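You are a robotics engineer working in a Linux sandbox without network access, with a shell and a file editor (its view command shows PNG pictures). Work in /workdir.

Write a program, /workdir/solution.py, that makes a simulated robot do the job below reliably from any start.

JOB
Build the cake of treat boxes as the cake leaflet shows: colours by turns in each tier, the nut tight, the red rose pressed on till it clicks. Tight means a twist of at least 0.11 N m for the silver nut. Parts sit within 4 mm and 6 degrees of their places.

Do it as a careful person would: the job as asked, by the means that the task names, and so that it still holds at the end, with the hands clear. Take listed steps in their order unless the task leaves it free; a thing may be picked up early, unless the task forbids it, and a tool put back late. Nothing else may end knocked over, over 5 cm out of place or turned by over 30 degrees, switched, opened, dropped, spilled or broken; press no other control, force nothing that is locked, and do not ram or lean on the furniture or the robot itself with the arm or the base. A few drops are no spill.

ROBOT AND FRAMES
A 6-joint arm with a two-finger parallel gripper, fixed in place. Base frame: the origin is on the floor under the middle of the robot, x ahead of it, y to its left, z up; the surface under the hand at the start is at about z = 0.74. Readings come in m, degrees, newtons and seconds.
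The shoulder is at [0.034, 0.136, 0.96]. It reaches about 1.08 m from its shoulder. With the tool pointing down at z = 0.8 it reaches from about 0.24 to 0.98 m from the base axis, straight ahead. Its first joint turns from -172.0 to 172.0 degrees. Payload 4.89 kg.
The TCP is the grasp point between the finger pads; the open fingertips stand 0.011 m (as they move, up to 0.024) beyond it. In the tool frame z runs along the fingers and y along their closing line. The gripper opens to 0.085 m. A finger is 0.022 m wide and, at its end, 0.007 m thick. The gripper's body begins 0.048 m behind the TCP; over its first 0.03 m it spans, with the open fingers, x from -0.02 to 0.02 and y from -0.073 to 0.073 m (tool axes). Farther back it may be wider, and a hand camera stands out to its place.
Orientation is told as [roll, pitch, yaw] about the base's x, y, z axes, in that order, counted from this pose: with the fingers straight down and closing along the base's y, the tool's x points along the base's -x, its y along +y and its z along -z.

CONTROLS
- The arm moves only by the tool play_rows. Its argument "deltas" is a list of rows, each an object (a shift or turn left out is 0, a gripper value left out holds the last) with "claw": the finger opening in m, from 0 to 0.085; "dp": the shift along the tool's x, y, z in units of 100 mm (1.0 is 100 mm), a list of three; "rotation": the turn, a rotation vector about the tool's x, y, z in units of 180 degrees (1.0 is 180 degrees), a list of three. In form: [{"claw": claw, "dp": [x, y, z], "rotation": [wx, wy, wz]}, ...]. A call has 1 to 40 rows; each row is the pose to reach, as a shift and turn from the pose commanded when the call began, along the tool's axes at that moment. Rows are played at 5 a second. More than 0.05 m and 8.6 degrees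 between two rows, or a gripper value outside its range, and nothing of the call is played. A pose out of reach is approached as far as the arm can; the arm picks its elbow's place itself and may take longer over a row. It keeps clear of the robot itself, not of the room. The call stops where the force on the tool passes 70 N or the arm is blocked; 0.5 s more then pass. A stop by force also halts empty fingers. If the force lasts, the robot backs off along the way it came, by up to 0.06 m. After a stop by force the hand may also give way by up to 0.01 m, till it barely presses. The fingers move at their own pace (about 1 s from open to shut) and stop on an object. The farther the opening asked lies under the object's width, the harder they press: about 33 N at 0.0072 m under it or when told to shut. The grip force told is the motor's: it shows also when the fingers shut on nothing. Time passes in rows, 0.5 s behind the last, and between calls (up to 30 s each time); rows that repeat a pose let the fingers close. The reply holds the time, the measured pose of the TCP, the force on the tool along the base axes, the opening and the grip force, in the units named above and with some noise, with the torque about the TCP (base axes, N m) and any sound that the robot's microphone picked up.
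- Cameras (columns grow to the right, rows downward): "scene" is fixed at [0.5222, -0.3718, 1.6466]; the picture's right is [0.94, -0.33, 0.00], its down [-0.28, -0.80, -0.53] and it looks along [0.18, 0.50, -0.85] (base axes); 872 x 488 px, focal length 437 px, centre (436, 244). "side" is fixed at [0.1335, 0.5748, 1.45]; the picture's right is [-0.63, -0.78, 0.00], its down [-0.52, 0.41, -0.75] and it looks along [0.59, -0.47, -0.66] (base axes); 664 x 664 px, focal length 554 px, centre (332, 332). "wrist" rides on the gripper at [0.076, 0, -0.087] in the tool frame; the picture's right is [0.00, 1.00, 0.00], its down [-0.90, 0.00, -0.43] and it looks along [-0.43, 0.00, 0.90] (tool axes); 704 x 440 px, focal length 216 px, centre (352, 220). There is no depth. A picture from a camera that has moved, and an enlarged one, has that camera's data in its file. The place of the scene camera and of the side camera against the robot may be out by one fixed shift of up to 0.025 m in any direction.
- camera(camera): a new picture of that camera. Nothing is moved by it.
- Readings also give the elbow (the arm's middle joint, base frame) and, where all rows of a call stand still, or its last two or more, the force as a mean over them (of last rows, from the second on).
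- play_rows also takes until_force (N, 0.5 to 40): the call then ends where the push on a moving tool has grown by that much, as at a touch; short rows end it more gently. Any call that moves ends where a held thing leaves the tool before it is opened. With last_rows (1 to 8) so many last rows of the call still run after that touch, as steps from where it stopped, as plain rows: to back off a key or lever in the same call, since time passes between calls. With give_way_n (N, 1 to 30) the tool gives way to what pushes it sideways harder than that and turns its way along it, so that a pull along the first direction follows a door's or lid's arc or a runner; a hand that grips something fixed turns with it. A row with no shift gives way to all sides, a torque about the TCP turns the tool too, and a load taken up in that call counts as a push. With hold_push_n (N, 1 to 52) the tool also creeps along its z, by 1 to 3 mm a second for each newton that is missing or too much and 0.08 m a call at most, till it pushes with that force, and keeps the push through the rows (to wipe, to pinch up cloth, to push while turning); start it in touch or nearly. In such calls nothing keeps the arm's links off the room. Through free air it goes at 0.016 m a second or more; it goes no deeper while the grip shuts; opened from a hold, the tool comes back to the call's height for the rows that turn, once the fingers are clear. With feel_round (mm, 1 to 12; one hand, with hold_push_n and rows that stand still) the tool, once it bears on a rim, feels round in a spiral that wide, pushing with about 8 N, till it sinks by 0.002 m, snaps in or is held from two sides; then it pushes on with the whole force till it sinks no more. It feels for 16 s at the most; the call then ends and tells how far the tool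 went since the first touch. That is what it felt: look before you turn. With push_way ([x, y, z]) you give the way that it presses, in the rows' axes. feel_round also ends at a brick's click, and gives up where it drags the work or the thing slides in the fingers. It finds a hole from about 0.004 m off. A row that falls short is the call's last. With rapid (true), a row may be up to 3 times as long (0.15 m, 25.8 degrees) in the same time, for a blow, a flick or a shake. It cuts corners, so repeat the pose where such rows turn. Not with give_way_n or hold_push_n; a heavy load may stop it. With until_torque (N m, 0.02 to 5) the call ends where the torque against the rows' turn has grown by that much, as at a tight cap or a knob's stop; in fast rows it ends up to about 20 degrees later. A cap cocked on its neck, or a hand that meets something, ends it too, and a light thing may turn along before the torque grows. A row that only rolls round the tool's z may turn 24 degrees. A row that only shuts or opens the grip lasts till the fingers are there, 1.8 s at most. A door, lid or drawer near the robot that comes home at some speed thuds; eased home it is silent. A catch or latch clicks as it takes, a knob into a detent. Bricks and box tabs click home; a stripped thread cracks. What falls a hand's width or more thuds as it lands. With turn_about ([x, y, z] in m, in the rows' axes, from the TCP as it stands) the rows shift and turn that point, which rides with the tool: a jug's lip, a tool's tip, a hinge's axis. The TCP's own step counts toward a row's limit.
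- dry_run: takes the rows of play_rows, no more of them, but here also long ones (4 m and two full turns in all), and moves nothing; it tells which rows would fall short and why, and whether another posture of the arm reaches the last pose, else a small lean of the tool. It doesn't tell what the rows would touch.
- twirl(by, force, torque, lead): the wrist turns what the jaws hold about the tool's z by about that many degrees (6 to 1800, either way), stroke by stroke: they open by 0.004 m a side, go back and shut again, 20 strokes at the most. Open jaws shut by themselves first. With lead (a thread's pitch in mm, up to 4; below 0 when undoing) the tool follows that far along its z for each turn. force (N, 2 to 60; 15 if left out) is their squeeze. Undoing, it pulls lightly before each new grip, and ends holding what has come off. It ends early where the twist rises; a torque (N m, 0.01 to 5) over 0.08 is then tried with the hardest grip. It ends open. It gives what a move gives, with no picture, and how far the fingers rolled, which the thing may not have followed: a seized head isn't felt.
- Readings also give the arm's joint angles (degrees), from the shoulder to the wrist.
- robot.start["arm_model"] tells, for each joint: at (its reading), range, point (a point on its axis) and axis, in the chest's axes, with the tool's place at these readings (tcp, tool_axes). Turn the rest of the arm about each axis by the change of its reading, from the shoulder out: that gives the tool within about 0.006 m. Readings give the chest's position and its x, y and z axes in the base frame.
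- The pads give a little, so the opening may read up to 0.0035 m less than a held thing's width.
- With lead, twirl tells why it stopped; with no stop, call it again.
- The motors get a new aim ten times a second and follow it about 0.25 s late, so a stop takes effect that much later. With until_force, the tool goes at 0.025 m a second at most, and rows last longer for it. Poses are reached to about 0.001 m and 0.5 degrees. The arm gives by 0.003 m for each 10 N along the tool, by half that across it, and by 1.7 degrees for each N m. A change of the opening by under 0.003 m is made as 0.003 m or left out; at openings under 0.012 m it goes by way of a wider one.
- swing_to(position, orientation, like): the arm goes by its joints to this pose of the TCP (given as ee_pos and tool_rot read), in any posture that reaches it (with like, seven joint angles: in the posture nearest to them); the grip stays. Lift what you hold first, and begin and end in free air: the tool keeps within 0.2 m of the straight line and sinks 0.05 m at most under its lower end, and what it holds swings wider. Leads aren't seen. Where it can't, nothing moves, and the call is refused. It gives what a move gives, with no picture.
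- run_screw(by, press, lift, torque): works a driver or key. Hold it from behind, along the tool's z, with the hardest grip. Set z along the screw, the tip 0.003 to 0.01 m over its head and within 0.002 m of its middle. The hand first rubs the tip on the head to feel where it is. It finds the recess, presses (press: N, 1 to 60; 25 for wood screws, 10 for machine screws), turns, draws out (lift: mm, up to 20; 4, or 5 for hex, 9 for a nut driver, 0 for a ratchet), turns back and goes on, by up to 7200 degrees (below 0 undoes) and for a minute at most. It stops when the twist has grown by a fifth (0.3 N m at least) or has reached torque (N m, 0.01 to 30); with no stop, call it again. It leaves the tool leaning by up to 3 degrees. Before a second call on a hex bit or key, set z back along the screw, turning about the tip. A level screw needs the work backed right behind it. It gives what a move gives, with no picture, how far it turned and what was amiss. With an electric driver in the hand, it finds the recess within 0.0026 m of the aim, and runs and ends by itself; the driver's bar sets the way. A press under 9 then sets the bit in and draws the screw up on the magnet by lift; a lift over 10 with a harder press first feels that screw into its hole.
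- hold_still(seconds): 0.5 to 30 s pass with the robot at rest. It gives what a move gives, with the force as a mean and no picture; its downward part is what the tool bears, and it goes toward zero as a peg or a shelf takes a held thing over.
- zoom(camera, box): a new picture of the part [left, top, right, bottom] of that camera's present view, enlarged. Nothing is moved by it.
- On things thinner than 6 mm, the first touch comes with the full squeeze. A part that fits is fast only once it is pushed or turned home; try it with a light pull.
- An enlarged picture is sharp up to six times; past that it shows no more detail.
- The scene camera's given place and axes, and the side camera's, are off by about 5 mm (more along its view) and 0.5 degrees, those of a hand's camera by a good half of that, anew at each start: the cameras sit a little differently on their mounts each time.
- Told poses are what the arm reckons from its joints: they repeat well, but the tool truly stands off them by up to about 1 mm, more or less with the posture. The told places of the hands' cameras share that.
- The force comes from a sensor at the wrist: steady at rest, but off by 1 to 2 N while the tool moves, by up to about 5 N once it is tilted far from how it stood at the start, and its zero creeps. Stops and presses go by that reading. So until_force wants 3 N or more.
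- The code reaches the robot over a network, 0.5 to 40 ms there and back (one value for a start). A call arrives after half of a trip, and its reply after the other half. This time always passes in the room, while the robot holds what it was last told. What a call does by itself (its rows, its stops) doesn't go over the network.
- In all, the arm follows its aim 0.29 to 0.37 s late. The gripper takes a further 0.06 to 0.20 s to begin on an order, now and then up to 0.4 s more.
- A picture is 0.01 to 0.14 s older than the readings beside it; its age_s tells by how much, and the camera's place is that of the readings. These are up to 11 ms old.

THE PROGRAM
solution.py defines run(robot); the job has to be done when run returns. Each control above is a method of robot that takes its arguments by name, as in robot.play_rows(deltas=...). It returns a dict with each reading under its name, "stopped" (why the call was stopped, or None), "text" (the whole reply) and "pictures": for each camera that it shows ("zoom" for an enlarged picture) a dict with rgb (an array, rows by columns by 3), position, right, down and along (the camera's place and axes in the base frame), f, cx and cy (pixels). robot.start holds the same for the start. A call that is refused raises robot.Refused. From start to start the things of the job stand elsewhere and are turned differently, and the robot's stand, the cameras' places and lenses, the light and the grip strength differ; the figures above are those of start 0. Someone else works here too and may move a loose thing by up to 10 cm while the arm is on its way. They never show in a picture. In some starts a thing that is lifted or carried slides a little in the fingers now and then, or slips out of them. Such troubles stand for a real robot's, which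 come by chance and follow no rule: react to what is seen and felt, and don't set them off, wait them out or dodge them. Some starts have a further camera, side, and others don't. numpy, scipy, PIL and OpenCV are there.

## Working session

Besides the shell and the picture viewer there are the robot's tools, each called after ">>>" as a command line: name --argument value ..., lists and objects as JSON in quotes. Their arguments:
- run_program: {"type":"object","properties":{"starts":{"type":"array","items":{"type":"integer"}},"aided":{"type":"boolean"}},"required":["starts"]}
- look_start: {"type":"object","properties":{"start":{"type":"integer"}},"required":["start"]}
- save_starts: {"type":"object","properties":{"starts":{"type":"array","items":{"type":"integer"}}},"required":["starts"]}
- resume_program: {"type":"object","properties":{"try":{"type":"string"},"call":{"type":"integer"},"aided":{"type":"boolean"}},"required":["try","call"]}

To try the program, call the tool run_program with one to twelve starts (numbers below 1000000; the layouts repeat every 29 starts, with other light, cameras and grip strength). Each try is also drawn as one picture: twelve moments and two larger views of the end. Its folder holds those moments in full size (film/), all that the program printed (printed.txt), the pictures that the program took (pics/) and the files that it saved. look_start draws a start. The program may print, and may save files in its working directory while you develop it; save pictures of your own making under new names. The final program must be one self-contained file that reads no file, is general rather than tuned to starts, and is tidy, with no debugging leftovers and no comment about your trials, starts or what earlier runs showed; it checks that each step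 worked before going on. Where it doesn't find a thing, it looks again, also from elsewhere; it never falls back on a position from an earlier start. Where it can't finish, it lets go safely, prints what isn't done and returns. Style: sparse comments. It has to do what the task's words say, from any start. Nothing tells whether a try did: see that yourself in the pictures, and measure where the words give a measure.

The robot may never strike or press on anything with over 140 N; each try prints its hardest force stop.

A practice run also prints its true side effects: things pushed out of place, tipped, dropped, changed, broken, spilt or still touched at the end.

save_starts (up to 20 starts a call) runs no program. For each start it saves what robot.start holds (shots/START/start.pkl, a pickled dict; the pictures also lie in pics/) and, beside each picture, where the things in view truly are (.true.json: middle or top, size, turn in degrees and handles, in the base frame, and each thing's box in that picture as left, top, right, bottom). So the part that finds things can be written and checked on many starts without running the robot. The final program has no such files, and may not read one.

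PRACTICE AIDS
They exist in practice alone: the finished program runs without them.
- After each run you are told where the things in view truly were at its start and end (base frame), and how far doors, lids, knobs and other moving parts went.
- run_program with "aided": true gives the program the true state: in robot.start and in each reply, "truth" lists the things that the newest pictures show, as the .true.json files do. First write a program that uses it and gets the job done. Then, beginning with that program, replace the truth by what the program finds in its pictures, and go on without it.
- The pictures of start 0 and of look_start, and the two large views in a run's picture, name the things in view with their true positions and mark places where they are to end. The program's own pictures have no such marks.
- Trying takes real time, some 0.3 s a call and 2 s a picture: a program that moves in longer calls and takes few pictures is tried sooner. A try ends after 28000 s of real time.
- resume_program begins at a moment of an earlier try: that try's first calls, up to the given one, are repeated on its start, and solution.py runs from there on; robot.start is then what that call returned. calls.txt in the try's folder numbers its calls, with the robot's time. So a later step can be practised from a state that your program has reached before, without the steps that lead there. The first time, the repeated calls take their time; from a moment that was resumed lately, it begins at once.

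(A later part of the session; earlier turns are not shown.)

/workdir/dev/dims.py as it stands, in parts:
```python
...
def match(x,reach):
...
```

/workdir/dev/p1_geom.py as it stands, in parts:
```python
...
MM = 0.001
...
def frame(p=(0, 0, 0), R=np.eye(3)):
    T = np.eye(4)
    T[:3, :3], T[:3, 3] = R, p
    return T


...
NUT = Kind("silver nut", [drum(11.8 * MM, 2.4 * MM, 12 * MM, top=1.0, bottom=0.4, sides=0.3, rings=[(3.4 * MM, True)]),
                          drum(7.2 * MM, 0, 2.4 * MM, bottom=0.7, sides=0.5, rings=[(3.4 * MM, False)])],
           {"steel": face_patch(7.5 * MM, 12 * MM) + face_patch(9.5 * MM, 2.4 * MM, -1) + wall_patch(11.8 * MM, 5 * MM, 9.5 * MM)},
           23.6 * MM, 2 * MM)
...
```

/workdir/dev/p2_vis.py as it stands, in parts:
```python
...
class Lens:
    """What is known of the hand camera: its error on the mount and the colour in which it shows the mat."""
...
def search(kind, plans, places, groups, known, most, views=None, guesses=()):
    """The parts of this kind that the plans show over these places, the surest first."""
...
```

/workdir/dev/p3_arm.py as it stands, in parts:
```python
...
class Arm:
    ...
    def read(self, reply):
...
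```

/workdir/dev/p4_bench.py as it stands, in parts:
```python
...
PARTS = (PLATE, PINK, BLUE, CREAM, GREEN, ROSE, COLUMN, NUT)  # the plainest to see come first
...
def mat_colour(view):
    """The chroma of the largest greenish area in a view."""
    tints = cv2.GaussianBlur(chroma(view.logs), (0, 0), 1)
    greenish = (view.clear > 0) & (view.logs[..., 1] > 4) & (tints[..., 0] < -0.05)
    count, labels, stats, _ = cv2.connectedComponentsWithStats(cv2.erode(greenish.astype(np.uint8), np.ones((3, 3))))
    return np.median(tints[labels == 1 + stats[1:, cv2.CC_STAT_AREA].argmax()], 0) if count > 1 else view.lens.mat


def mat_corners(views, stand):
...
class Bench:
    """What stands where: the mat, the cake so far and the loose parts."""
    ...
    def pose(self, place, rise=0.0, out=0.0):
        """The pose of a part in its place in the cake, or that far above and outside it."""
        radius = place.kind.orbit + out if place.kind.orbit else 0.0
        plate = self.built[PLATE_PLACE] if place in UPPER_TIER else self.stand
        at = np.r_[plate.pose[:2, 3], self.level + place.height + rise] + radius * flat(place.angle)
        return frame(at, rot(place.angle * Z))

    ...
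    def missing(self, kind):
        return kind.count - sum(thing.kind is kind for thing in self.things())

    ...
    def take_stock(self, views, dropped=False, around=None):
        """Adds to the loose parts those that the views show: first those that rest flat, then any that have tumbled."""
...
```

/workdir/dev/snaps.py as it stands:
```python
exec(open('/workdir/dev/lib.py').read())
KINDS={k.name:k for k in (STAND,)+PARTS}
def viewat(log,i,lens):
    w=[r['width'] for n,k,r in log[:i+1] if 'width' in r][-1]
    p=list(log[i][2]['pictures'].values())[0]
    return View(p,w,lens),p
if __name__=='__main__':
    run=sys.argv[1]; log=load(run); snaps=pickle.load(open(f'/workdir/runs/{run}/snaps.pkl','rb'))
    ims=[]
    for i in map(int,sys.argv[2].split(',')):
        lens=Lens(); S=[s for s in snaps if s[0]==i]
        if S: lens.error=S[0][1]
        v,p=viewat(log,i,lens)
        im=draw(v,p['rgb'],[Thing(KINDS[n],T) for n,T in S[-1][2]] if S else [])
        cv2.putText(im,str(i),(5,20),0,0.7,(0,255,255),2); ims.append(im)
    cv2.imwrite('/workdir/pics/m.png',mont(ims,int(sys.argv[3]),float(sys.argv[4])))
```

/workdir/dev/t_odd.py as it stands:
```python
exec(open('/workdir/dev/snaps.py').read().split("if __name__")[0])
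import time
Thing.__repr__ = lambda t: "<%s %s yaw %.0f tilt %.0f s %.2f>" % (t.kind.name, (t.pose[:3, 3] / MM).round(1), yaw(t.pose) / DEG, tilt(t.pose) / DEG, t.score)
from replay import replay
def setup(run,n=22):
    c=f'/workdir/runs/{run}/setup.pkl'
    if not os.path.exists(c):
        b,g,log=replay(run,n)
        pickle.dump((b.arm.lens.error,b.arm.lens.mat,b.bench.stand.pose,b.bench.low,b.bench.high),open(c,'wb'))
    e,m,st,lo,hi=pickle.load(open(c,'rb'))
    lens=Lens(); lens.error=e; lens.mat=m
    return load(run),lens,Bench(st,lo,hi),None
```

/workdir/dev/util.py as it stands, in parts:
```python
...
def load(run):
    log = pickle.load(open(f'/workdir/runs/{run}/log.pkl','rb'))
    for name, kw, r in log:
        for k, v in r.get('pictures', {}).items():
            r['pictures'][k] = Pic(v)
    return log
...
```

```bash
cd /workdir && for k in 62 63 64 65 66; do echo "== $k"; grep -v "inspect\| stand \| seen \|survey" runs/021_start$k/out.txt | sed -e 's/>, <.*//' -e 's/\] \[<.*//' -e 's/silver //' | awk '/collar/{c=$(NF-1)" "$NF; next} {print substr($0,1,110), c; c=""}' | sed '/red rose/,$d' | head -40; done
```

```text
== 62
[24 71s] spot False 0.94 [<nut [490.2  96.3 749.2] yaw -113 tilt 0 s 0.94 
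[26 75s] spot False 0.91 [<nut [490.3  96.7 749.7] yaw -108 tilt 0 s 0.91>] 0.13 0.11
[28 79s] gripped False 0.0228 [ 1.4 -3.3  1.6] lean 60 0.13 0.33
[30 81s] set aside <nut [517.2  93.1 761. ] yaw -120 tilt 90 s 1.00> 
[39 103s] spot False 0.87 [<nut [523.6 103.5 761. ] yaw -120 tilt 90 s 0.87>] 
[41 108s] spot True 0.92 [<nut [523.5 103.4 760.9] yaw -29 tilt 90 s 0.92>] 0.32 0.84
[43 114s] spot False 0.82 [<nut [523.6 103.3 760.4] yaw -119 tilt 90 s 0.88>] 0.87 0.30
[45 119s] gripped False 0.0228 [0.2 1.5 0.3] lean 15 0.75 0.37
[47 121s] set aside <nut [517.2  73.1 750.1] yaw 60 tilt 0 s 1.00> 
[52 138s] FLIPPED [<nut [516.9  73.  762.5] yaw 83 tilt 180 s 1.00>] 
[64 160s] SEEN [<nut [516.7  73.3 746.5] yaw 0 tilt 5 s 0.78> 
[66 194s] spot False 0.92 [<nut [517.7  72.4 746.3] yaw -1 tilt 2 s 0.92>] 
[68 198s] spot True 0.78 [<nut [517.2  72.5 760.8] yaw 140 tilt 178 s 0.83>] 0.74 0.00
[71 210s] spot False 0.74 [<nut [517.2  72.6 761.5] yaw -20 tilt 178 s 0.80>] 0.67 0.52
[73 214s] gripped False 0.0232 [ 1.9 -0.5  0. ] lean 47 0.67 0.49
[75 216s] set aside <nut [597.2 -26.9 761.5] yaw 120 tilt 90 s 1.00> 
[85 240s] spot False 0.91 [<nut [596.8 -28.1 761.4] yaw -46 tilt 90 s 0.91>] 
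[87 244s] spot True 0.92 [<nut [596.7 -28.1 761.3] yaw 44 tilt 90 s 0.92>] 0.28 0.87
[89 251s] spot False 0.94 [<nut [596.8 -27.9 761.1] yaw -46 tilt 90 s 0.94>] 0.28 0.88
[91 255s] gripped False 0.0224 [0.8 2.3 1. ] lean 33 0.26 0.75
[93 257s] set aside <nut [ 557.2 -226.9  749.2] yaw 120 tilt 0 s 1.00> 
[102 279s] spot False 0.97 [<nut [ 556.9 -227.2  749.4] yaw 104 tilt 0 s 0.97>] 
[104 282s] spot False 0.98 [<nut [ 556.8 -227.2  749. ] yaw -0 tilt 0 s 0.98>] 0.12 0.07
[106 286s] gripped True 0.0232 [0.2 0.2 0.8] lean 0 0.14 0.27
[108 288s] FETCHED <nut [ 557.2 -226.8  768.6] yaw 103 tilt 1 s 1.00> 
[108 288s] set aside <nut [ 557.2 -226.9  749.2] yaw 90 tilt 0 s 1.00> 
== 63
[24 72s] spot False 0.98 [<nut [591.3  43.5 749.5] yaw -75 tilt 0 s 0.98 
[27 82s] spot False 0.74 [<nut [590.6  43.6 751. ] yaw -76 tilt 2 s 0.74>] 0.09 0.00
[29 86s] gripped False 0.0216 [-3.5  1.1  3.2] lean 59 0.09 0.31
[30 88s] STOPPED play_rows stopped in row 5: the held thing left the tool; the commanded pose is now the measu 
[30 88s] SETUP FAILED the nut does not come along 
[30 88s] FLIPPED [] 
[42 108s] SEEN [<nut [592.9  35.3 749.2] yaw -1 tilt 0 s 0.84> 
[44 142s] spot False 1.00 [<nut [592.6  35.8 749.5] yaw -109 tilt 0 s 1.00 
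[46 145s] spot False 0.95 [<nut [592.4  35.8 749.2] yaw -104 tilt 0 s 0.95>] 0.13 0.00
[48 149s] gripped True 0.0232 [-0.6 -0.2 -0.3] lean 0 0.12 0.34
[50 151s] FETCHED <nut [592.2  36.4 769.1] yaw -104 tilt 0 s 1.00> 
[50 151s] set aside <nut [619.   43.5 749.5] yaw -90 tilt 0 s 1.00> 
== 64
[24 67s] spot False 0.98 [<nut [650.4  65.9 749.3] yaw -1 tilt 0 s 0.98 
[26 71s] spot False 0.94 [<nut [650.2  65.8 749.7] yaw -124 tilt 0 s 0.94>] 0.15 0.12
[28 75s] gripped False 0.0231 [-0.5  0.2  3.4] lean 60 0.16 0.27
[30 77s] set aside <nut [668.2  74.1 761.1] yaw -30 tilt 90 s 1.00> 
[37 91s] spot False 0.86 [<nut [679.4  72.7 760.6] yaw 165 tilt 90 s 0.86>] 
[39 96s] spot True 0.92 [<nut [679.5  72.8 760.6] yaw 165 tilt 90 s 0.92>] 0.79 0.36
[39 96s] no grasp <nut [679.5  72.8 761.1] yaw 167 tilt 90 s 0.92> 0.89 0.34
[41 102s] spot False 0.89 [<nut [679.7  72.8 761.1] yaw 167 tilt 90 s 0.89>] 
[43 106s] spot True 0.90 [<nut [679.6  73.  761.1] yaw 167 tilt 90 s 0.90>] 0.90 0.33
[43 106s] no grasp <nut [679.6  73.  761.1] yaw 167 tilt 90 s 0.90> 0.91 0.24
[45 112s] spot False 0.89 [<nut [679.6  72.7 761.1] yaw 167 tilt 90 s 0.89>] 
[47 117s] spot True 0.91 [<nut [679.5  72.8 761.1] yaw 167 tilt 90 s 0.91>] 0.85 0.32
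[47 117s] no grasp <nut [679.5  72.8 761.1] yaw 167 tilt 90 s 0.91> 0.88 0.27
[47 117s] FLIPPED [<nut [679.5  72.8 761.1] yaw 167 tilt 90 s 0.91>] 
[59 138s] SEEN [<nut [794.5  19.4 753.3] yaw 130 tilt 60 s 0.68> 
[61 172s] spot False 0.09 [<nut [774.4  50.4 749.3] yaw 0 tilt 0 s 0.09 
[63 174s] spot False -0.00 [<nut [794.5  19.4 758.3] yaw 40 tilt 60 s -0.00 
[65 176s] spot False 0.17 [<nut [779.   40.8 749.3] yaw 1 tilt 0 s 0.17 
[67 181s] spot True 0.00 [<nut [779.   40.8 749.3] yaw 1 tilt 0 s 0.17 
[69 188s] spot False 0.41 [<nut [847.4 464.6 762.5] yaw 95 tilt 77 s 0.41 
[71 192s] spot True 0.41 [<nut [849.4 463.4 757.4] yaw 179 tilt 67 s 0.41 0.56 0.32
[73 196s] spot False 0.30 [<nut [847.1 478.6 762.5] yaw -177 tilt 114 s 0.30 0.43 0.28
[75 199s] spot False 0.43 [<nut [847.8 465.5 759.8] yaw -177 tilt 75 s 0.43 0.19 0.34
[77 203s] spot True 0.05 [<nut [860.  477.2 759.2] yaw 19 tilt 79 s 0.41 0.32 0.23
[79 208s] spot False 0.60 [<nut [836.8 471.  780. ] yaw -69 tilt 85 s 0.60 
[81 213s] spot True 0.37 [<nut [838.6 461.2 777.4] yaw -180 tilt 60 s 0.37 0.88 0.24
[83 218s] spot False 0.58 [<nut [836.4 460.8 780. ] yaw 179 tilt 85 s 0.58 0.31 0.32
[85 220s] spot False 0.68 [<nut [838.9 459.7 784. ] yaw -180 tilt 85 s 0.68 0.01 0.31
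[87 225s] spot True 0.13 [<nut [846.4 475.8 784.3] yaw 19 tilt 90 s 0.33 0.19 0.55
[89 231s] spot False 0.38 [<nut [931.8  39.3 761.1] yaw 158 tilt 90 s 0.38 
[91 235s] spot True 0.34 [<nut [927.9  29.7 761.1] yaw -120 tilt 90 s 0.34>] 0.49 0.20
[93 240s] spot False 0.50 [<nut [928.3  29.6 761.1] yaw -124 tilt 90 s 0.50 0.40 0.21
[95 243s] spot False 0.39 [<nut [928.2  31.  762.9] yaw -129 tilt 104 s 0.39 0.49 0.33
[97 247s] spot True 0.39 [<nut [927.6  30.5 762.9] yaw -128 tilt 104 s 0.46 0.39 0.15
Trying again: no nut could be found and picked up. 0.33 0.19
[116 279s] stock missing [] odd [<nut [826.  465.1 750.6] yaw 180 tilt 61 s 0.62>] doubtful [<column [ 944.3 - 
[118 315s] spot False 0.36 [<nut [839.9 468.8 749.3] yaw -0 tilt 0 s 0.36 
[120 320s] spot True 0.39 [<nut [859.8 478.8 756. ] yaw 21 tilt 91 s 0.43 0.22 0.15
[122 325s] spot False 0.65 [<nut [859.2 478.3 757.7] yaw 23 tilt 85 s 0.65 0.43 0.30
[124 328s] spot False 0.33 [<nut [837.7 467.4 749.3] yaw -1 tilt 0 s 0.33 0.94 0.43
== 65
[24 70s] spot False 0.96 [<nut [513.9 -26.7 749.1] yaw -106 tilt 0 s 0.96>] 
[26 74s] spot False 0.88 [<nut [513.7 -26.8 750.7] yaw -3 tilt 1 s 0.88>] 0.22 0.15
[28 78s] gripped False 0.0236 [ 1.   0.  -1.4] lean 59 0.17 0.30
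[30 80s] set aside <nut [537.  -17.2 760.9] yaw 0 tilt 90 s 1.00> 
[37 96s] spot False 0.88 [<nut [548.6 -22.1 760.9] yaw 165 tilt 90 s 0.88>] 
[39 100s] spot True 0.73 [<nut [548.8 -22.2 760.9] yaw 165 tilt 90 s 0.80>] 0.47 0.93
[39 100s] no grasp <nut [548.8 -22.2 761. ] yaw 165 tilt 90 s 0.73> 0.51 0.84
[41 107s] spot False 0.87 [<nut [548.7 -22.2 760.9] yaw 165 tilt 90 s 0.87>] 
[43 111s] spot True 0.69 [<nut [548.8 -22.4 760.9] yaw -106 tilt 90 s 0.77>] 0.43 0.89
[43 111s] no grasp <nut [548.8 -22.4 761. ] yaw 164 tilt 90 s 0.69> 0.74 0.51
[45 117s] spot False 0.88 [<nut [548.6 -22.2 761. ] yaw 165 tilt 90 s 0.88>] 
[47 122s] spot True 0.79 [<nut [548.8 -22.3 760.9] yaw 165 tilt 90 s 0.83>] 0.88 0.40
[47 122s] no grasp <nut [548.8 -22.3 761. ] yaw 165 tilt 90 s 0.79> 0.81 0.48
[47 122s] FLIPPED [<nut [548.8 -22.3 761. ] yaw 165 tilt 90 s 0.79>] 
[59 144s] SEEN [<nut [791.1 257.4 743.1] yaw -165 tilt 77 s 0.58> 
[61 179s] spot False 0.68 [<nut [791.6 257.  760.2] yaw 107 tilt 90 s 0.68>] 
[63 184s] spot True 0.20 [<nut [793.5 257.5 753.2] yaw 108 tilt 90 s 0.33 0.58 0.10
[65 189s] spot False 0.74 [<nut [792.4 256.7 760.2] yaw 107 tilt 90 s 0.74 
[67 191s] spot False 0.63 [<nut [790.8 256.7 766.3] yaw 107 tilt 92 s 0.63>] 0.73 0.04
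[69 196s] spot True 0.33 [<nut [788.7 253.7 763.2] yaw -164 tilt 60 s 0.33>] 0.38 0.14
[71 204s] spot False 0.08 [<nut [699.2 -47.9 749.2] yaw 1 tilt 0 s 0.08 0.41 0.36
[73 206s] spot False 0.22 [<nut [674.4 -55.7 759.1] yaw 71 tilt 63 s 0.22>] 
[75 209s] spot False 0.04 [<nut [671.  -56.1 758.2] yaw 74 tilt 60 s 0.04 
[77 213s] spot False 0.64 [<nut [773.7 251.2 761.8] yaw 109 tilt 90 s 0.64>] 
[79 218s] spot True 0.21 [<nut [775.6 251.7 754.6] yaw -161 tilt 90 s 0.35>] 0.13 0.38
[81 223s] spot False 0.69 [<nut [775.5 251.1 761.8] yaw 109 tilt 90 s 0.69>] 
[83 226s] spot False 0.67 [<nut [775.9 251.8 761.8] yaw 109 tilt 90 s 0.67>] 0.14 0.55
[85 230s] spot True 0.23 [<nut [770.4 249.4 755.8] yaw -163 tilt 92 s 0.33 0.15 0.33
[87 237s] spot False 0.05 [<nut [699.6 -54.3 756.6] yaw 104 tilt 50 s 0.05 
[89 240s] spot False 0.13 [<nut [758.3 -32.1 749.2] yaw 3 tilt 0 s 0.13 
[91 242s] spot False 0.03 [<nut [710.4 -46.7 748.7] yaw 1 tilt 2 s 0.03 
Trying again: no nut could be found and picked up. 
[110 277s] stock missing [] odd [<small cream box [ 533.2 -320.4  755.8] yaw 84 tilt 4 s 0.92 
[112 313s] spot False 0.22 [<nut [648.3 436.1 749.2] yaw -1 tilt 0 s 0.22 
[114 318s] spot True 0.48 [<nut [647.2 439.3 756.6] yaw 2 tilt 87 s 0.51 
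[116 323s] spot False 0.35 [<nut [647.2 438.6 756.5] yaw 1 tilt 87 s 0.35 0.58 0.74
[118 326s] spot False 0.47 [<nut [646.5 426.9 757. ] yaw -2 tilt 95 s 0.47>] 0.89 0.62
[120 330s] spot True 0.18 [<nut [646.3 426.9 757. ] yaw -2 tilt 95 s 0.32 0.84 0.61
[122 340s] spot False 0.04 [<nut [710.3 -46.8 749.1] yaw 2 tilt 0 s 0.04 
[124 342s] spot False 0.14 [<nut [757.2 -34.2 749.2] yaw 0 tilt 0 s 0.14 
== 66
[24 70s] spot False 0.98 [<nut [588.7  53.  749.2] yaw -86 tilt 0 s 0.98>] 
[26 74s] spot False 0.91 [<nut [588.5  52.9 749.4] yaw -0 tilt 0 s 0.91>] 0.28 0.22
[28 79s] gripped False 0.0238 [ 2.6 -0.8 -0.5] lean 45 0.25 0.27
[30 81s] set aside <nut [587.5  62.5 761.2] yaw -30 tilt 90 s 1.00> 
[37 96s] spot False 0.82 [<nut [598.6  60.5 761.9] yaw 180 tilt 90 s 0.82>] 
[39 101s] spot True 0.83 [<nut [599.   60.3 759.4] yaw 180 tilt 90 s 0.83>] 0.80 0.45
[39 101s] no grasp <nut [599.   60.3 761. ] yaw -180 tilt 90 s 0.83> 0.85 0.45
[41 107s] spot False 0.87 [<nut [598.6  60.7 761. ] yaw -179 tilt 90 s 0.87>] 
[43 112s] spot True 0.82 [<nut [598.9  60.5 760.9] yaw -90 tilt 90 s 0.82>] 0.81 0.49
[43 112s] no grasp <nut [598.9  60.5 761. ] yaw -180 tilt 90 s 0.82> 0.85 0.52
[45 118s] spot False 0.85 [<nut [598.7  60.6 761. ] yaw -179 tilt 90 s 0.85>] 
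[47 123s] spot True 0.79 [<nut [599.4  59.9 758. ] yaw 176 tilt 91 s 0.79>] 0.77 0.61
[47 123s] no grasp <nut [599.4  59.9 761.2] yaw -180 tilt 91 s 0.79> 0.77 0.51
[47 123s] FLIPPED [<nut [599.4  59.9 761.2] yaw -180 tilt 91 s 0.79>] 
[59 145s] SEEN [<nut [706.  -37.8 748.9] yaw 147 tilt 49 s 0.57> 
[61 179s] spot False 0.12 [<nut [720.7 -46.9 749.2] yaw 1 tilt 0 s 0.12 
[63 181s] spot False -0.00 [<nut [706.  -37.8 756.5] yaw 66 tilt 49 s -0.00 
[65 184s] spot False 0.16 [<nut [719.  -46.6 749.2] yaw 1 tilt 0 s 0.16 
[67 188s] spot True 0.00 [<nut [718.4 -52.1 752.1] yaw -166 tilt 27 s 0.16 
[69 194s] spot False 0.15 [<nut [720.9 -49.1 749.7] yaw 4 tilt 13 s 0.15 
[71 199s] spot True 0.00 [<nut [720.9 -49.  750.9] yaw 119 tilt 22 s 0.26 
[73 204s] spot False 0.24 [<nut [806.5 -34.7 749.2] yaw 2 tilt 0 s 0.24 
[75 207s] spot False 0.20 [<nut [724.  -47.9 749.7] yaw 0 tilt 3 s 0.20 
[77 212s] spot True 0.00 [<nut [749.5 -64.3 761. ] yaw 179 tilt 90 s 0.31 
[79 216s] spot False 0.48 [<nut [592.3  61.7 742.8] yaw 1 tilt 23 s 0.48>] 
[81 221s] spot True 0.81 [<nut [598.8  60.5 759.6] yaw -88 tilt 90 s 0.81>] 0.58 0.47
[83 227s] spot False 0.76 [<nut [598.8  60.6 760.6] yaw -179 tilt 90 s 0.90>] 0.51 0.76
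[85 231s] gripped False 0.0226 [-3.1  0.2  1.4] lean 45 0.41 0.64
[87 233s] set aside <nut [567.5  62.5 749.2] yaw 150 tilt 0 s 1.00> 
[95 248s] spot False 0.99 [<nut [568.1  62.1 749.4] yaw -139 tilt 0 s 0.99>] 
[97 251s] spot False 0.92 [<nut [568.   62.2 748.9] yaw -0 tilt 0 s 0.92>] 0.22 0.08
[99 256s] gripped True 0.023 [-0.2 -0.2  0.1] lean 0 0.26 0.36
[101 258s] FETCHED <nut [568.5  62.6 768.7] yaw -140 tilt 0 s 1.00> 
[101 258s] set aside <nut [567.5  62.5 749.2] yaw -150 tilt 0 s 1.00> 
```

```bash
cd /workdir && cat > dev/t_surv.py <<'EOF'
exec(open('/workdir/dev/t_odd.py').read())
import re,glob
def note(*a): pass
def quick(run):
    d='/workdir/runs/'+run; log=load(run); snaps=pickle.load(open(d+'/snaps.pkl','rb'))
    lens=Lens(); lens.error=snaps[0][1]; lens.mat=mat_colour(viewat(log,[i for i,l in enumerate(log) if l[0]=='camera'][0],lens)[0])
    m=re.search(r'survey \[([^\]]*)\] \[([^\]]*)\] \[([^\]]*)\]',open(d+'/out.txt').read())
    a=[np.array(x.split(),float) for x in m.groups()]
    return log,lens,frame(a[0]*MM)
runs=[d.split('/')[-1] for d in sorted(glob.glob('/workdir/runs/01[4579]_*')+glob.glob('/workdir/runs/020_*'))]
for run in runs[int(sys.argv[1])::2]:
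    log,lens,st=quick(run)
    views=[viewat(log,i,lens)[0] for i in [i for i,l in enumerate(log) if l[0]=='zoom'][:6]]
    b=Bench(st,*mat_corners(views,st)); t=time.time(); b.take_stock(views)
    was=re.search(r'spot \w+ (0\.[89]\d|1\.\d\d) \[<silver nut \[([^\]]*)\]',open('/workdir/runs/'+run+'/out.txt').read())
    n=[x for x in b.loose if x.kind is NUT]
    off=norm(n[0].pose[:2,3]/MM-np.array(was[2].split(),float)[:2]) if n and was else -1
    print(run,'%.0fs'%(time.time()-t),'off %.0f'%off,n,'next',[round(float(x.score),2) for x in b.doubtful if x.kind is NUT],[k.name for k in PARTS if b.missing(k)],flush=True)
EOF
export OMP_NUM_THREADS=1 OPENBLAS_NUM_THREADS=1; (python3 -u dev/t_surv.py 0 > /tmp/a.txt 2>&1 & python3 -u dev/t_surv.py 1 > /tmp/b.txt 2>&1; wait); cat /tmp/a.txt /tmp/b.txt | sort
```

```text
Still running in the background as job /tmp/bash_jobs.1000/5caf6c29a917 (pid 6743).
```

```bash
cat /tmp/a.txt /tmp/b.txt | sort | sed 's/silver //'
```

```text
014_start11 72s off 1 [<nut [593.3 137.9 748.6] yaw 1 tilt 0 s 0.75>] next [0.23, 0.22, 0.22] []
014_start13 71s off 1 [<nut [631.3 -19.  748.9] yaw 1 tilt 0 s 0.87>] next [0.32, 0.26] []
014_start14 40s off 0 [<nut [643.   79.9 748.3] yaw 2 tilt 0 s 0.88>] next [0.35, 0.27, 0.22] []
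014_start15 74s off 0 [<nut [544.2 -20.8 749.4] yaw 1 tilt 0 s 0.89>] next [0.29] []
014_start4 33s off 1 [<nut [490.8  97.1 748.4] yaw 0 tilt 0 s 0.82>] next [0.36, 0.31, 0.29] []
014_start5 35s off 0 [<nut [589.7  42.4 749.8] yaw -0 tilt 0 s 0.83>] next [0.31, 0.29, 0.26] []
014_start6 37s off 1 [<nut [650.3  64.7 748.5] yaw -2 tilt 0 s 0.81>] next [0.4, 0.37, 0.33] []
014_start7 40s off 0 [<nut [515.7 -27.  749.4] yaw 0 tilt 0 s 0.87>] next [0.35, 0.32] []
015_start10 36s off 0 [<nut [598.4  56.3 749.4] yaw 1 tilt 0 s 0.83>] next [0.31, 0.23, 0.23] []
015_start12 35s off 0 [<nut [475.8  99.5 749.3] yaw 1 tilt 0 s 0.90>] next [0.35] []
015_start16 33s off 1 [<nut [558.9  17.2 748.8] yaw 1 tilt 3 s 0.85>] next [0.25] []
015_start17 84s off 1 [<nut [531.4 148.6 748.2] yaw 1 tilt 0 s 0.78>] next [0.39, 0.33, 0.22] []
015_start18 37s off 1 [<nut [487.5  17.8 749.2] yaw -0 tilt 0 s 0.86>] next [0.25, 0.22, 0.22] []
015_start19 36s off 0 [<nut [500.  107.4 748.6] yaw 1 tilt 0 s 0.88>] next [0.23, 0.21] []
015_start8 36s off 1 [<nut [588.7  54.2 749.6] yaw 2 tilt 0 s 0.76>] next [0.28, 0.27, 0.23] []
015_start9 50s off 0 [<nut [634.1  29.  745.6] yaw -97 tilt 50 s 0.82>] next [0.6, 0.58, 0.57] []
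017_start37 34s off 0 [<nut [589.3  52.9 749.2] yaw -1 tilt 0 s 0.77>] next [0.32, 0.26] []
017_start38 51s off 0 [<nut [633.7  29.5 745.6] yaw -91 tilt 50 s 0.78>] next [0.54, 0.54, 0.53] []
017_start39 34s off 1 [<nut [597.2  56.  749.1] yaw -0 tilt 0 s 0.92>] next [0.32, 0.29, 0.26] []
017_start40 77s off 0 [<nut [592.8 136.4 748.5] yaw 2 tilt 0 s 0.80>] next [0.27] []
017_start41 35s off 0 [<nut [476.8  98.8 748.8] yaw 1 tilt 0 s 0.88>] next [0.22] []
017_start42 89s off 1 [<nut [631.4 -20.1 748.9] yaw 0 tilt 0 s 0.87>] next [0.28, 0.24] []
017_start43 42s off 0 [<nut [643.3  79.6 749.3] yaw 1 tilt 0 s 0.95>] next [0.26, 0.23] []
017_start44 75s off 1 [<nut [543.6 -19.9 748.4] yaw 0 tilt 0 s 0.82>] next [0.29, 0.26, 0.25] []
019_start45 30s off 1 [<nut [558.   16.8 748.7] yaw 0 tilt 0 s 0.91>] next [0.3, 0.29] []
019_start46 35s off 0 [<nut [532.2 149.5 749.5] yaw 2 tilt 0 s 0.89>] next [0.41, 0.38, 0.3] []
019_start47 34s off -1 [<nut [487.4  18.8 747.6] yaw 3 tilt 2 s 0.86>] next [] []
019_start48 37s off 0 [<nut [499.5 106.4 748.7] yaw -0 tilt 0 s 0.83>] next [0.27, 0.22] []
019_start58 34s off 1 [<nut [591.5 158.5 748.3] yaw 2 tilt 0 s 0.88>] next [0.3] []
019_start59 52s off 1 [<nut [532.  -39.6 744.3] yaw -83 tilt 42 s 0.77>] next [0.64, 0.6, 0.53] []
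019_start60 55s off 0 [<nut [432.2 -22.5 745.9] yaw -91 tilt 43 s 0.81>] next [0.69, 0.69, 0.6] []
019_start61 80s off 0 [<nut [460.1  59.4 748.6] yaw 0 tilt 0 s 0.89>] next [] []
020_start62 33s off 0 [<nut [490.2  96.3 749.2] yaw 0 tilt 0 s 0.90>] next [0.39, 0.31, 0.21] []
020_start63 36s off 0 [<nut [591.1  43.2 748.8] yaw -1 tilt 0 s 0.86>] next [0.28, 0.21] []
020_start64 33s off 0 [<nut [650.1  65.9 748.8] yaw -1 tilt 0 s 0.85>] next [0.36, 0.24] []
020_start65 42s off 1 [<nut [514.2 -25.8 747.9] yaw -1 tilt 2 s 0.80>] next [0.25, 0.21] []
020_start66 32s off 0 [<nut [588.5  53.3 749. ] yaw 1 tilt 0 s 0.72>] next [0.28, 0.21, 0.21] []
020_start67 52s off 1 [<nut [634.8  29.2 746.2] yaw -91 tilt 49 s 0.84>] next [0.63, 0.6, 0.52] []
```

```bash
cd /workdir && cat > dev/final.py <<'EOF'
import re,sys
src=''.join(open(f'/workdir/dev/{p}.py').read() for p in ('p1_geom','p2_vis','p3_arm','p4_bench','p5_build'))
out=''.join(l for l in src.splitlines(True) if not re.match(r'\s*(note|snap)\(',l))
compile(out,'solution','exec')
open(sys.argv[1] if len(sys.argv)>1 else '/workdir/solution.py','w').write(out)
EOF
python3 dev/final.py /tmp/fin.py; wc /tmp/fin.py; awk 'length>120{print FILENAME":"FNR": "length": "$0}' /tmp/fin.py; python3 -m pyflakes /tmp/fin.py 2>&1 | head; python3 -m pycodestyle --version 2>&1 | head -1
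```

```text
 1444  9107 72300 /tmp/fin.py
/tmp/fin.py:56: 122:     return across * np.arctan2(norm(across), axis[2]) / norm(across) if norm(across) > 1e-9 else np.pi * X * (axis[2] < 0)
/tmp/fin.py:117: 122:             gap = np.maximum(gap, np.minimum(self.hollow[0] - norm(points[:, :2], axis=1), points[:, 2] - self.hollow[1]))
/tmp/fin.py:230: 131:            {"steel": face_patch(7.5 * MM, 12 * MM) + face_patch(9.5 * MM, 2.4 * MM, -1) + wall_patch(11.8 * MM, 5 * MM, 9.5 * MM)},
/tmp/fin.py:234: 121:             {"red": face_patch(5 * MM, 28 * MM) + face_patch(10 * MM, 28 * MM) + wall_patch(14.2 * MM, 15 * MM, 21 * MM),
/tmp/fin.py:367: 123:         other.logs = np.dstack([4.8 - likeness("mat", cv2.GaussianBlur(chroma(self.logs), (0, 0), 1) - self.lens.mat)] * 3)
/tmp/fin.py:420: 121:                 near = strengths * np.exp(-0.5 * ((offsets - (slopes @ change)[:, None]) / max(width, 0.8 * pixel)) ** 2)
/tmp/fin.py:503: 124:         i, j = [(places[:, k, None] * scale + rest[:, k]).astype(np.int32).clip(0, self.clear.shape[k] - 1) for k in (0, 1)]
/tmp/fin.py:565: 130:     inner = np.vstack([solid.corners.mean(0) + 0.6 * (solid.corners[::5] - solid.corners.mean(0)) for solid in thing.kind.solids])
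/tmp/fin.py:579: 128:     proposals = [thing for plan, rests in itertools.product(plans, groups) for thing in plan.propose(kind, places, rests, most)]
/tmp/fin.py:584: 124:         for lean, rise, reach in ((0.01 * DEG, 0.3 * MM, 1.5 * MM), (12 * DEG, 5 * MM, 4 * MM), (12 * DEG, 5 * MM, 2 * MM)):
/tmp/fin.py:650: 122:         self.told = frame(reply["ee_pos"], Rotation.from_euler("xyz", reply["tool_rot"], degrees=True).as_matrix() @ DOWN)
/tmp/fin.py:796: 121:         self.fixed = [self.leaflet] + [Thing(batten, frame([0, y, self.level])) for y in (low[1] - 0.01, high[1] + 0.01)]
/tmp/fin.py:855: 124:         return [thing for thing in self.loose if norm((thing.corners - self.stand.pose[:3, 3])[:, :2], axis=1).min() < 0.08]
/tmp/fin.py:881: 126:         passes = [(usual_rests, 0), (odd_rests, -0.005)] + [(odd_rests, rise) for rise in (0.025, 0.05, 0.075, 0.1)] * dropped
/tmp/fin.py:895: 124:             self.doubtful += [thing for thing in found[kind] if thing.score > 0.2 and not overlap(thing, self.things())][:3]
/tmp/fin.py:997: 122:         for rise, lean, reach, doubt in ((0.6 * MM, 0.3 * DEG, 1.5 * MM, 0), (4 * MM, 8 * DEG, 4 * MM, 0.2 / len(views))):
/tmp/fin.py:1015: 134:         found = search(kind, plans, grid(middle[:2] - reach, middle[:2] + reach), groups, known, 3 - 2 * tumbled, views, [thing.pose])
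/tmp/fin.py:1071: 125:                 yield [frame(centre + max(0.1, norm(T[:2, 3] - centre[:2])) * flat(first + way * t) + T[2, 3] * Z, T[:3, :3])
/tmp/fin.py:1096: 121:         """A grasp that takes the part to its goal; failing that, one that takes it to a better spot, if there is any."""
/tmp/fin.py:1113: 133:             for (turn, lean, cost), past, end in itertools.product(choices, (6, 3, 0), [np.eye(4)] + [kind.over] * (kind is COLUMN)):
/tmp/fin.py:1154: 129:             thing.pose = frame(thing.middle, rot(np.cross(before.pose[:3, 2], axis)) @ before.pose[:3, :3]) @ frame(-kind.middle)
/tmp/fin.py:1181: 128:             guess = view.tool @ frame(pads, rot(pitch * DEG * Y)) @ frame(-pads) @ self.held.pose @ frame(R=rot(spin * DEG * Z))
/tmp/fin.py:1182: 122:             pose = fit(kind, shifted(guess, -drop * MM * Z), [view], 1.5 * MM, 1 * MM, 2 * DEG, 5 * DEG, 1.5 * MM, others)
/tmp/fin.py:1199: 124:                 loose = [thing for thing in bench.doubtful if thing.kind is kind and not overlap(thing, bench.things())][:1]
/tmp/fin.py:1247: 123:                     and bench.clearance(body, enough=gap) >= gap and self.room_for(self.carrying(spot), kind) > 0.2 * gap):
/tmp/fin.py:1430: 129:         for name, places in (("the column", [COLUMN_PLACE]), ("the large boxes", LOWER_TIER), ("the small plate", [PLATE_PLACE]),
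python3.13: No module named pyflakes
python3.13: No module named pycodestyle
```

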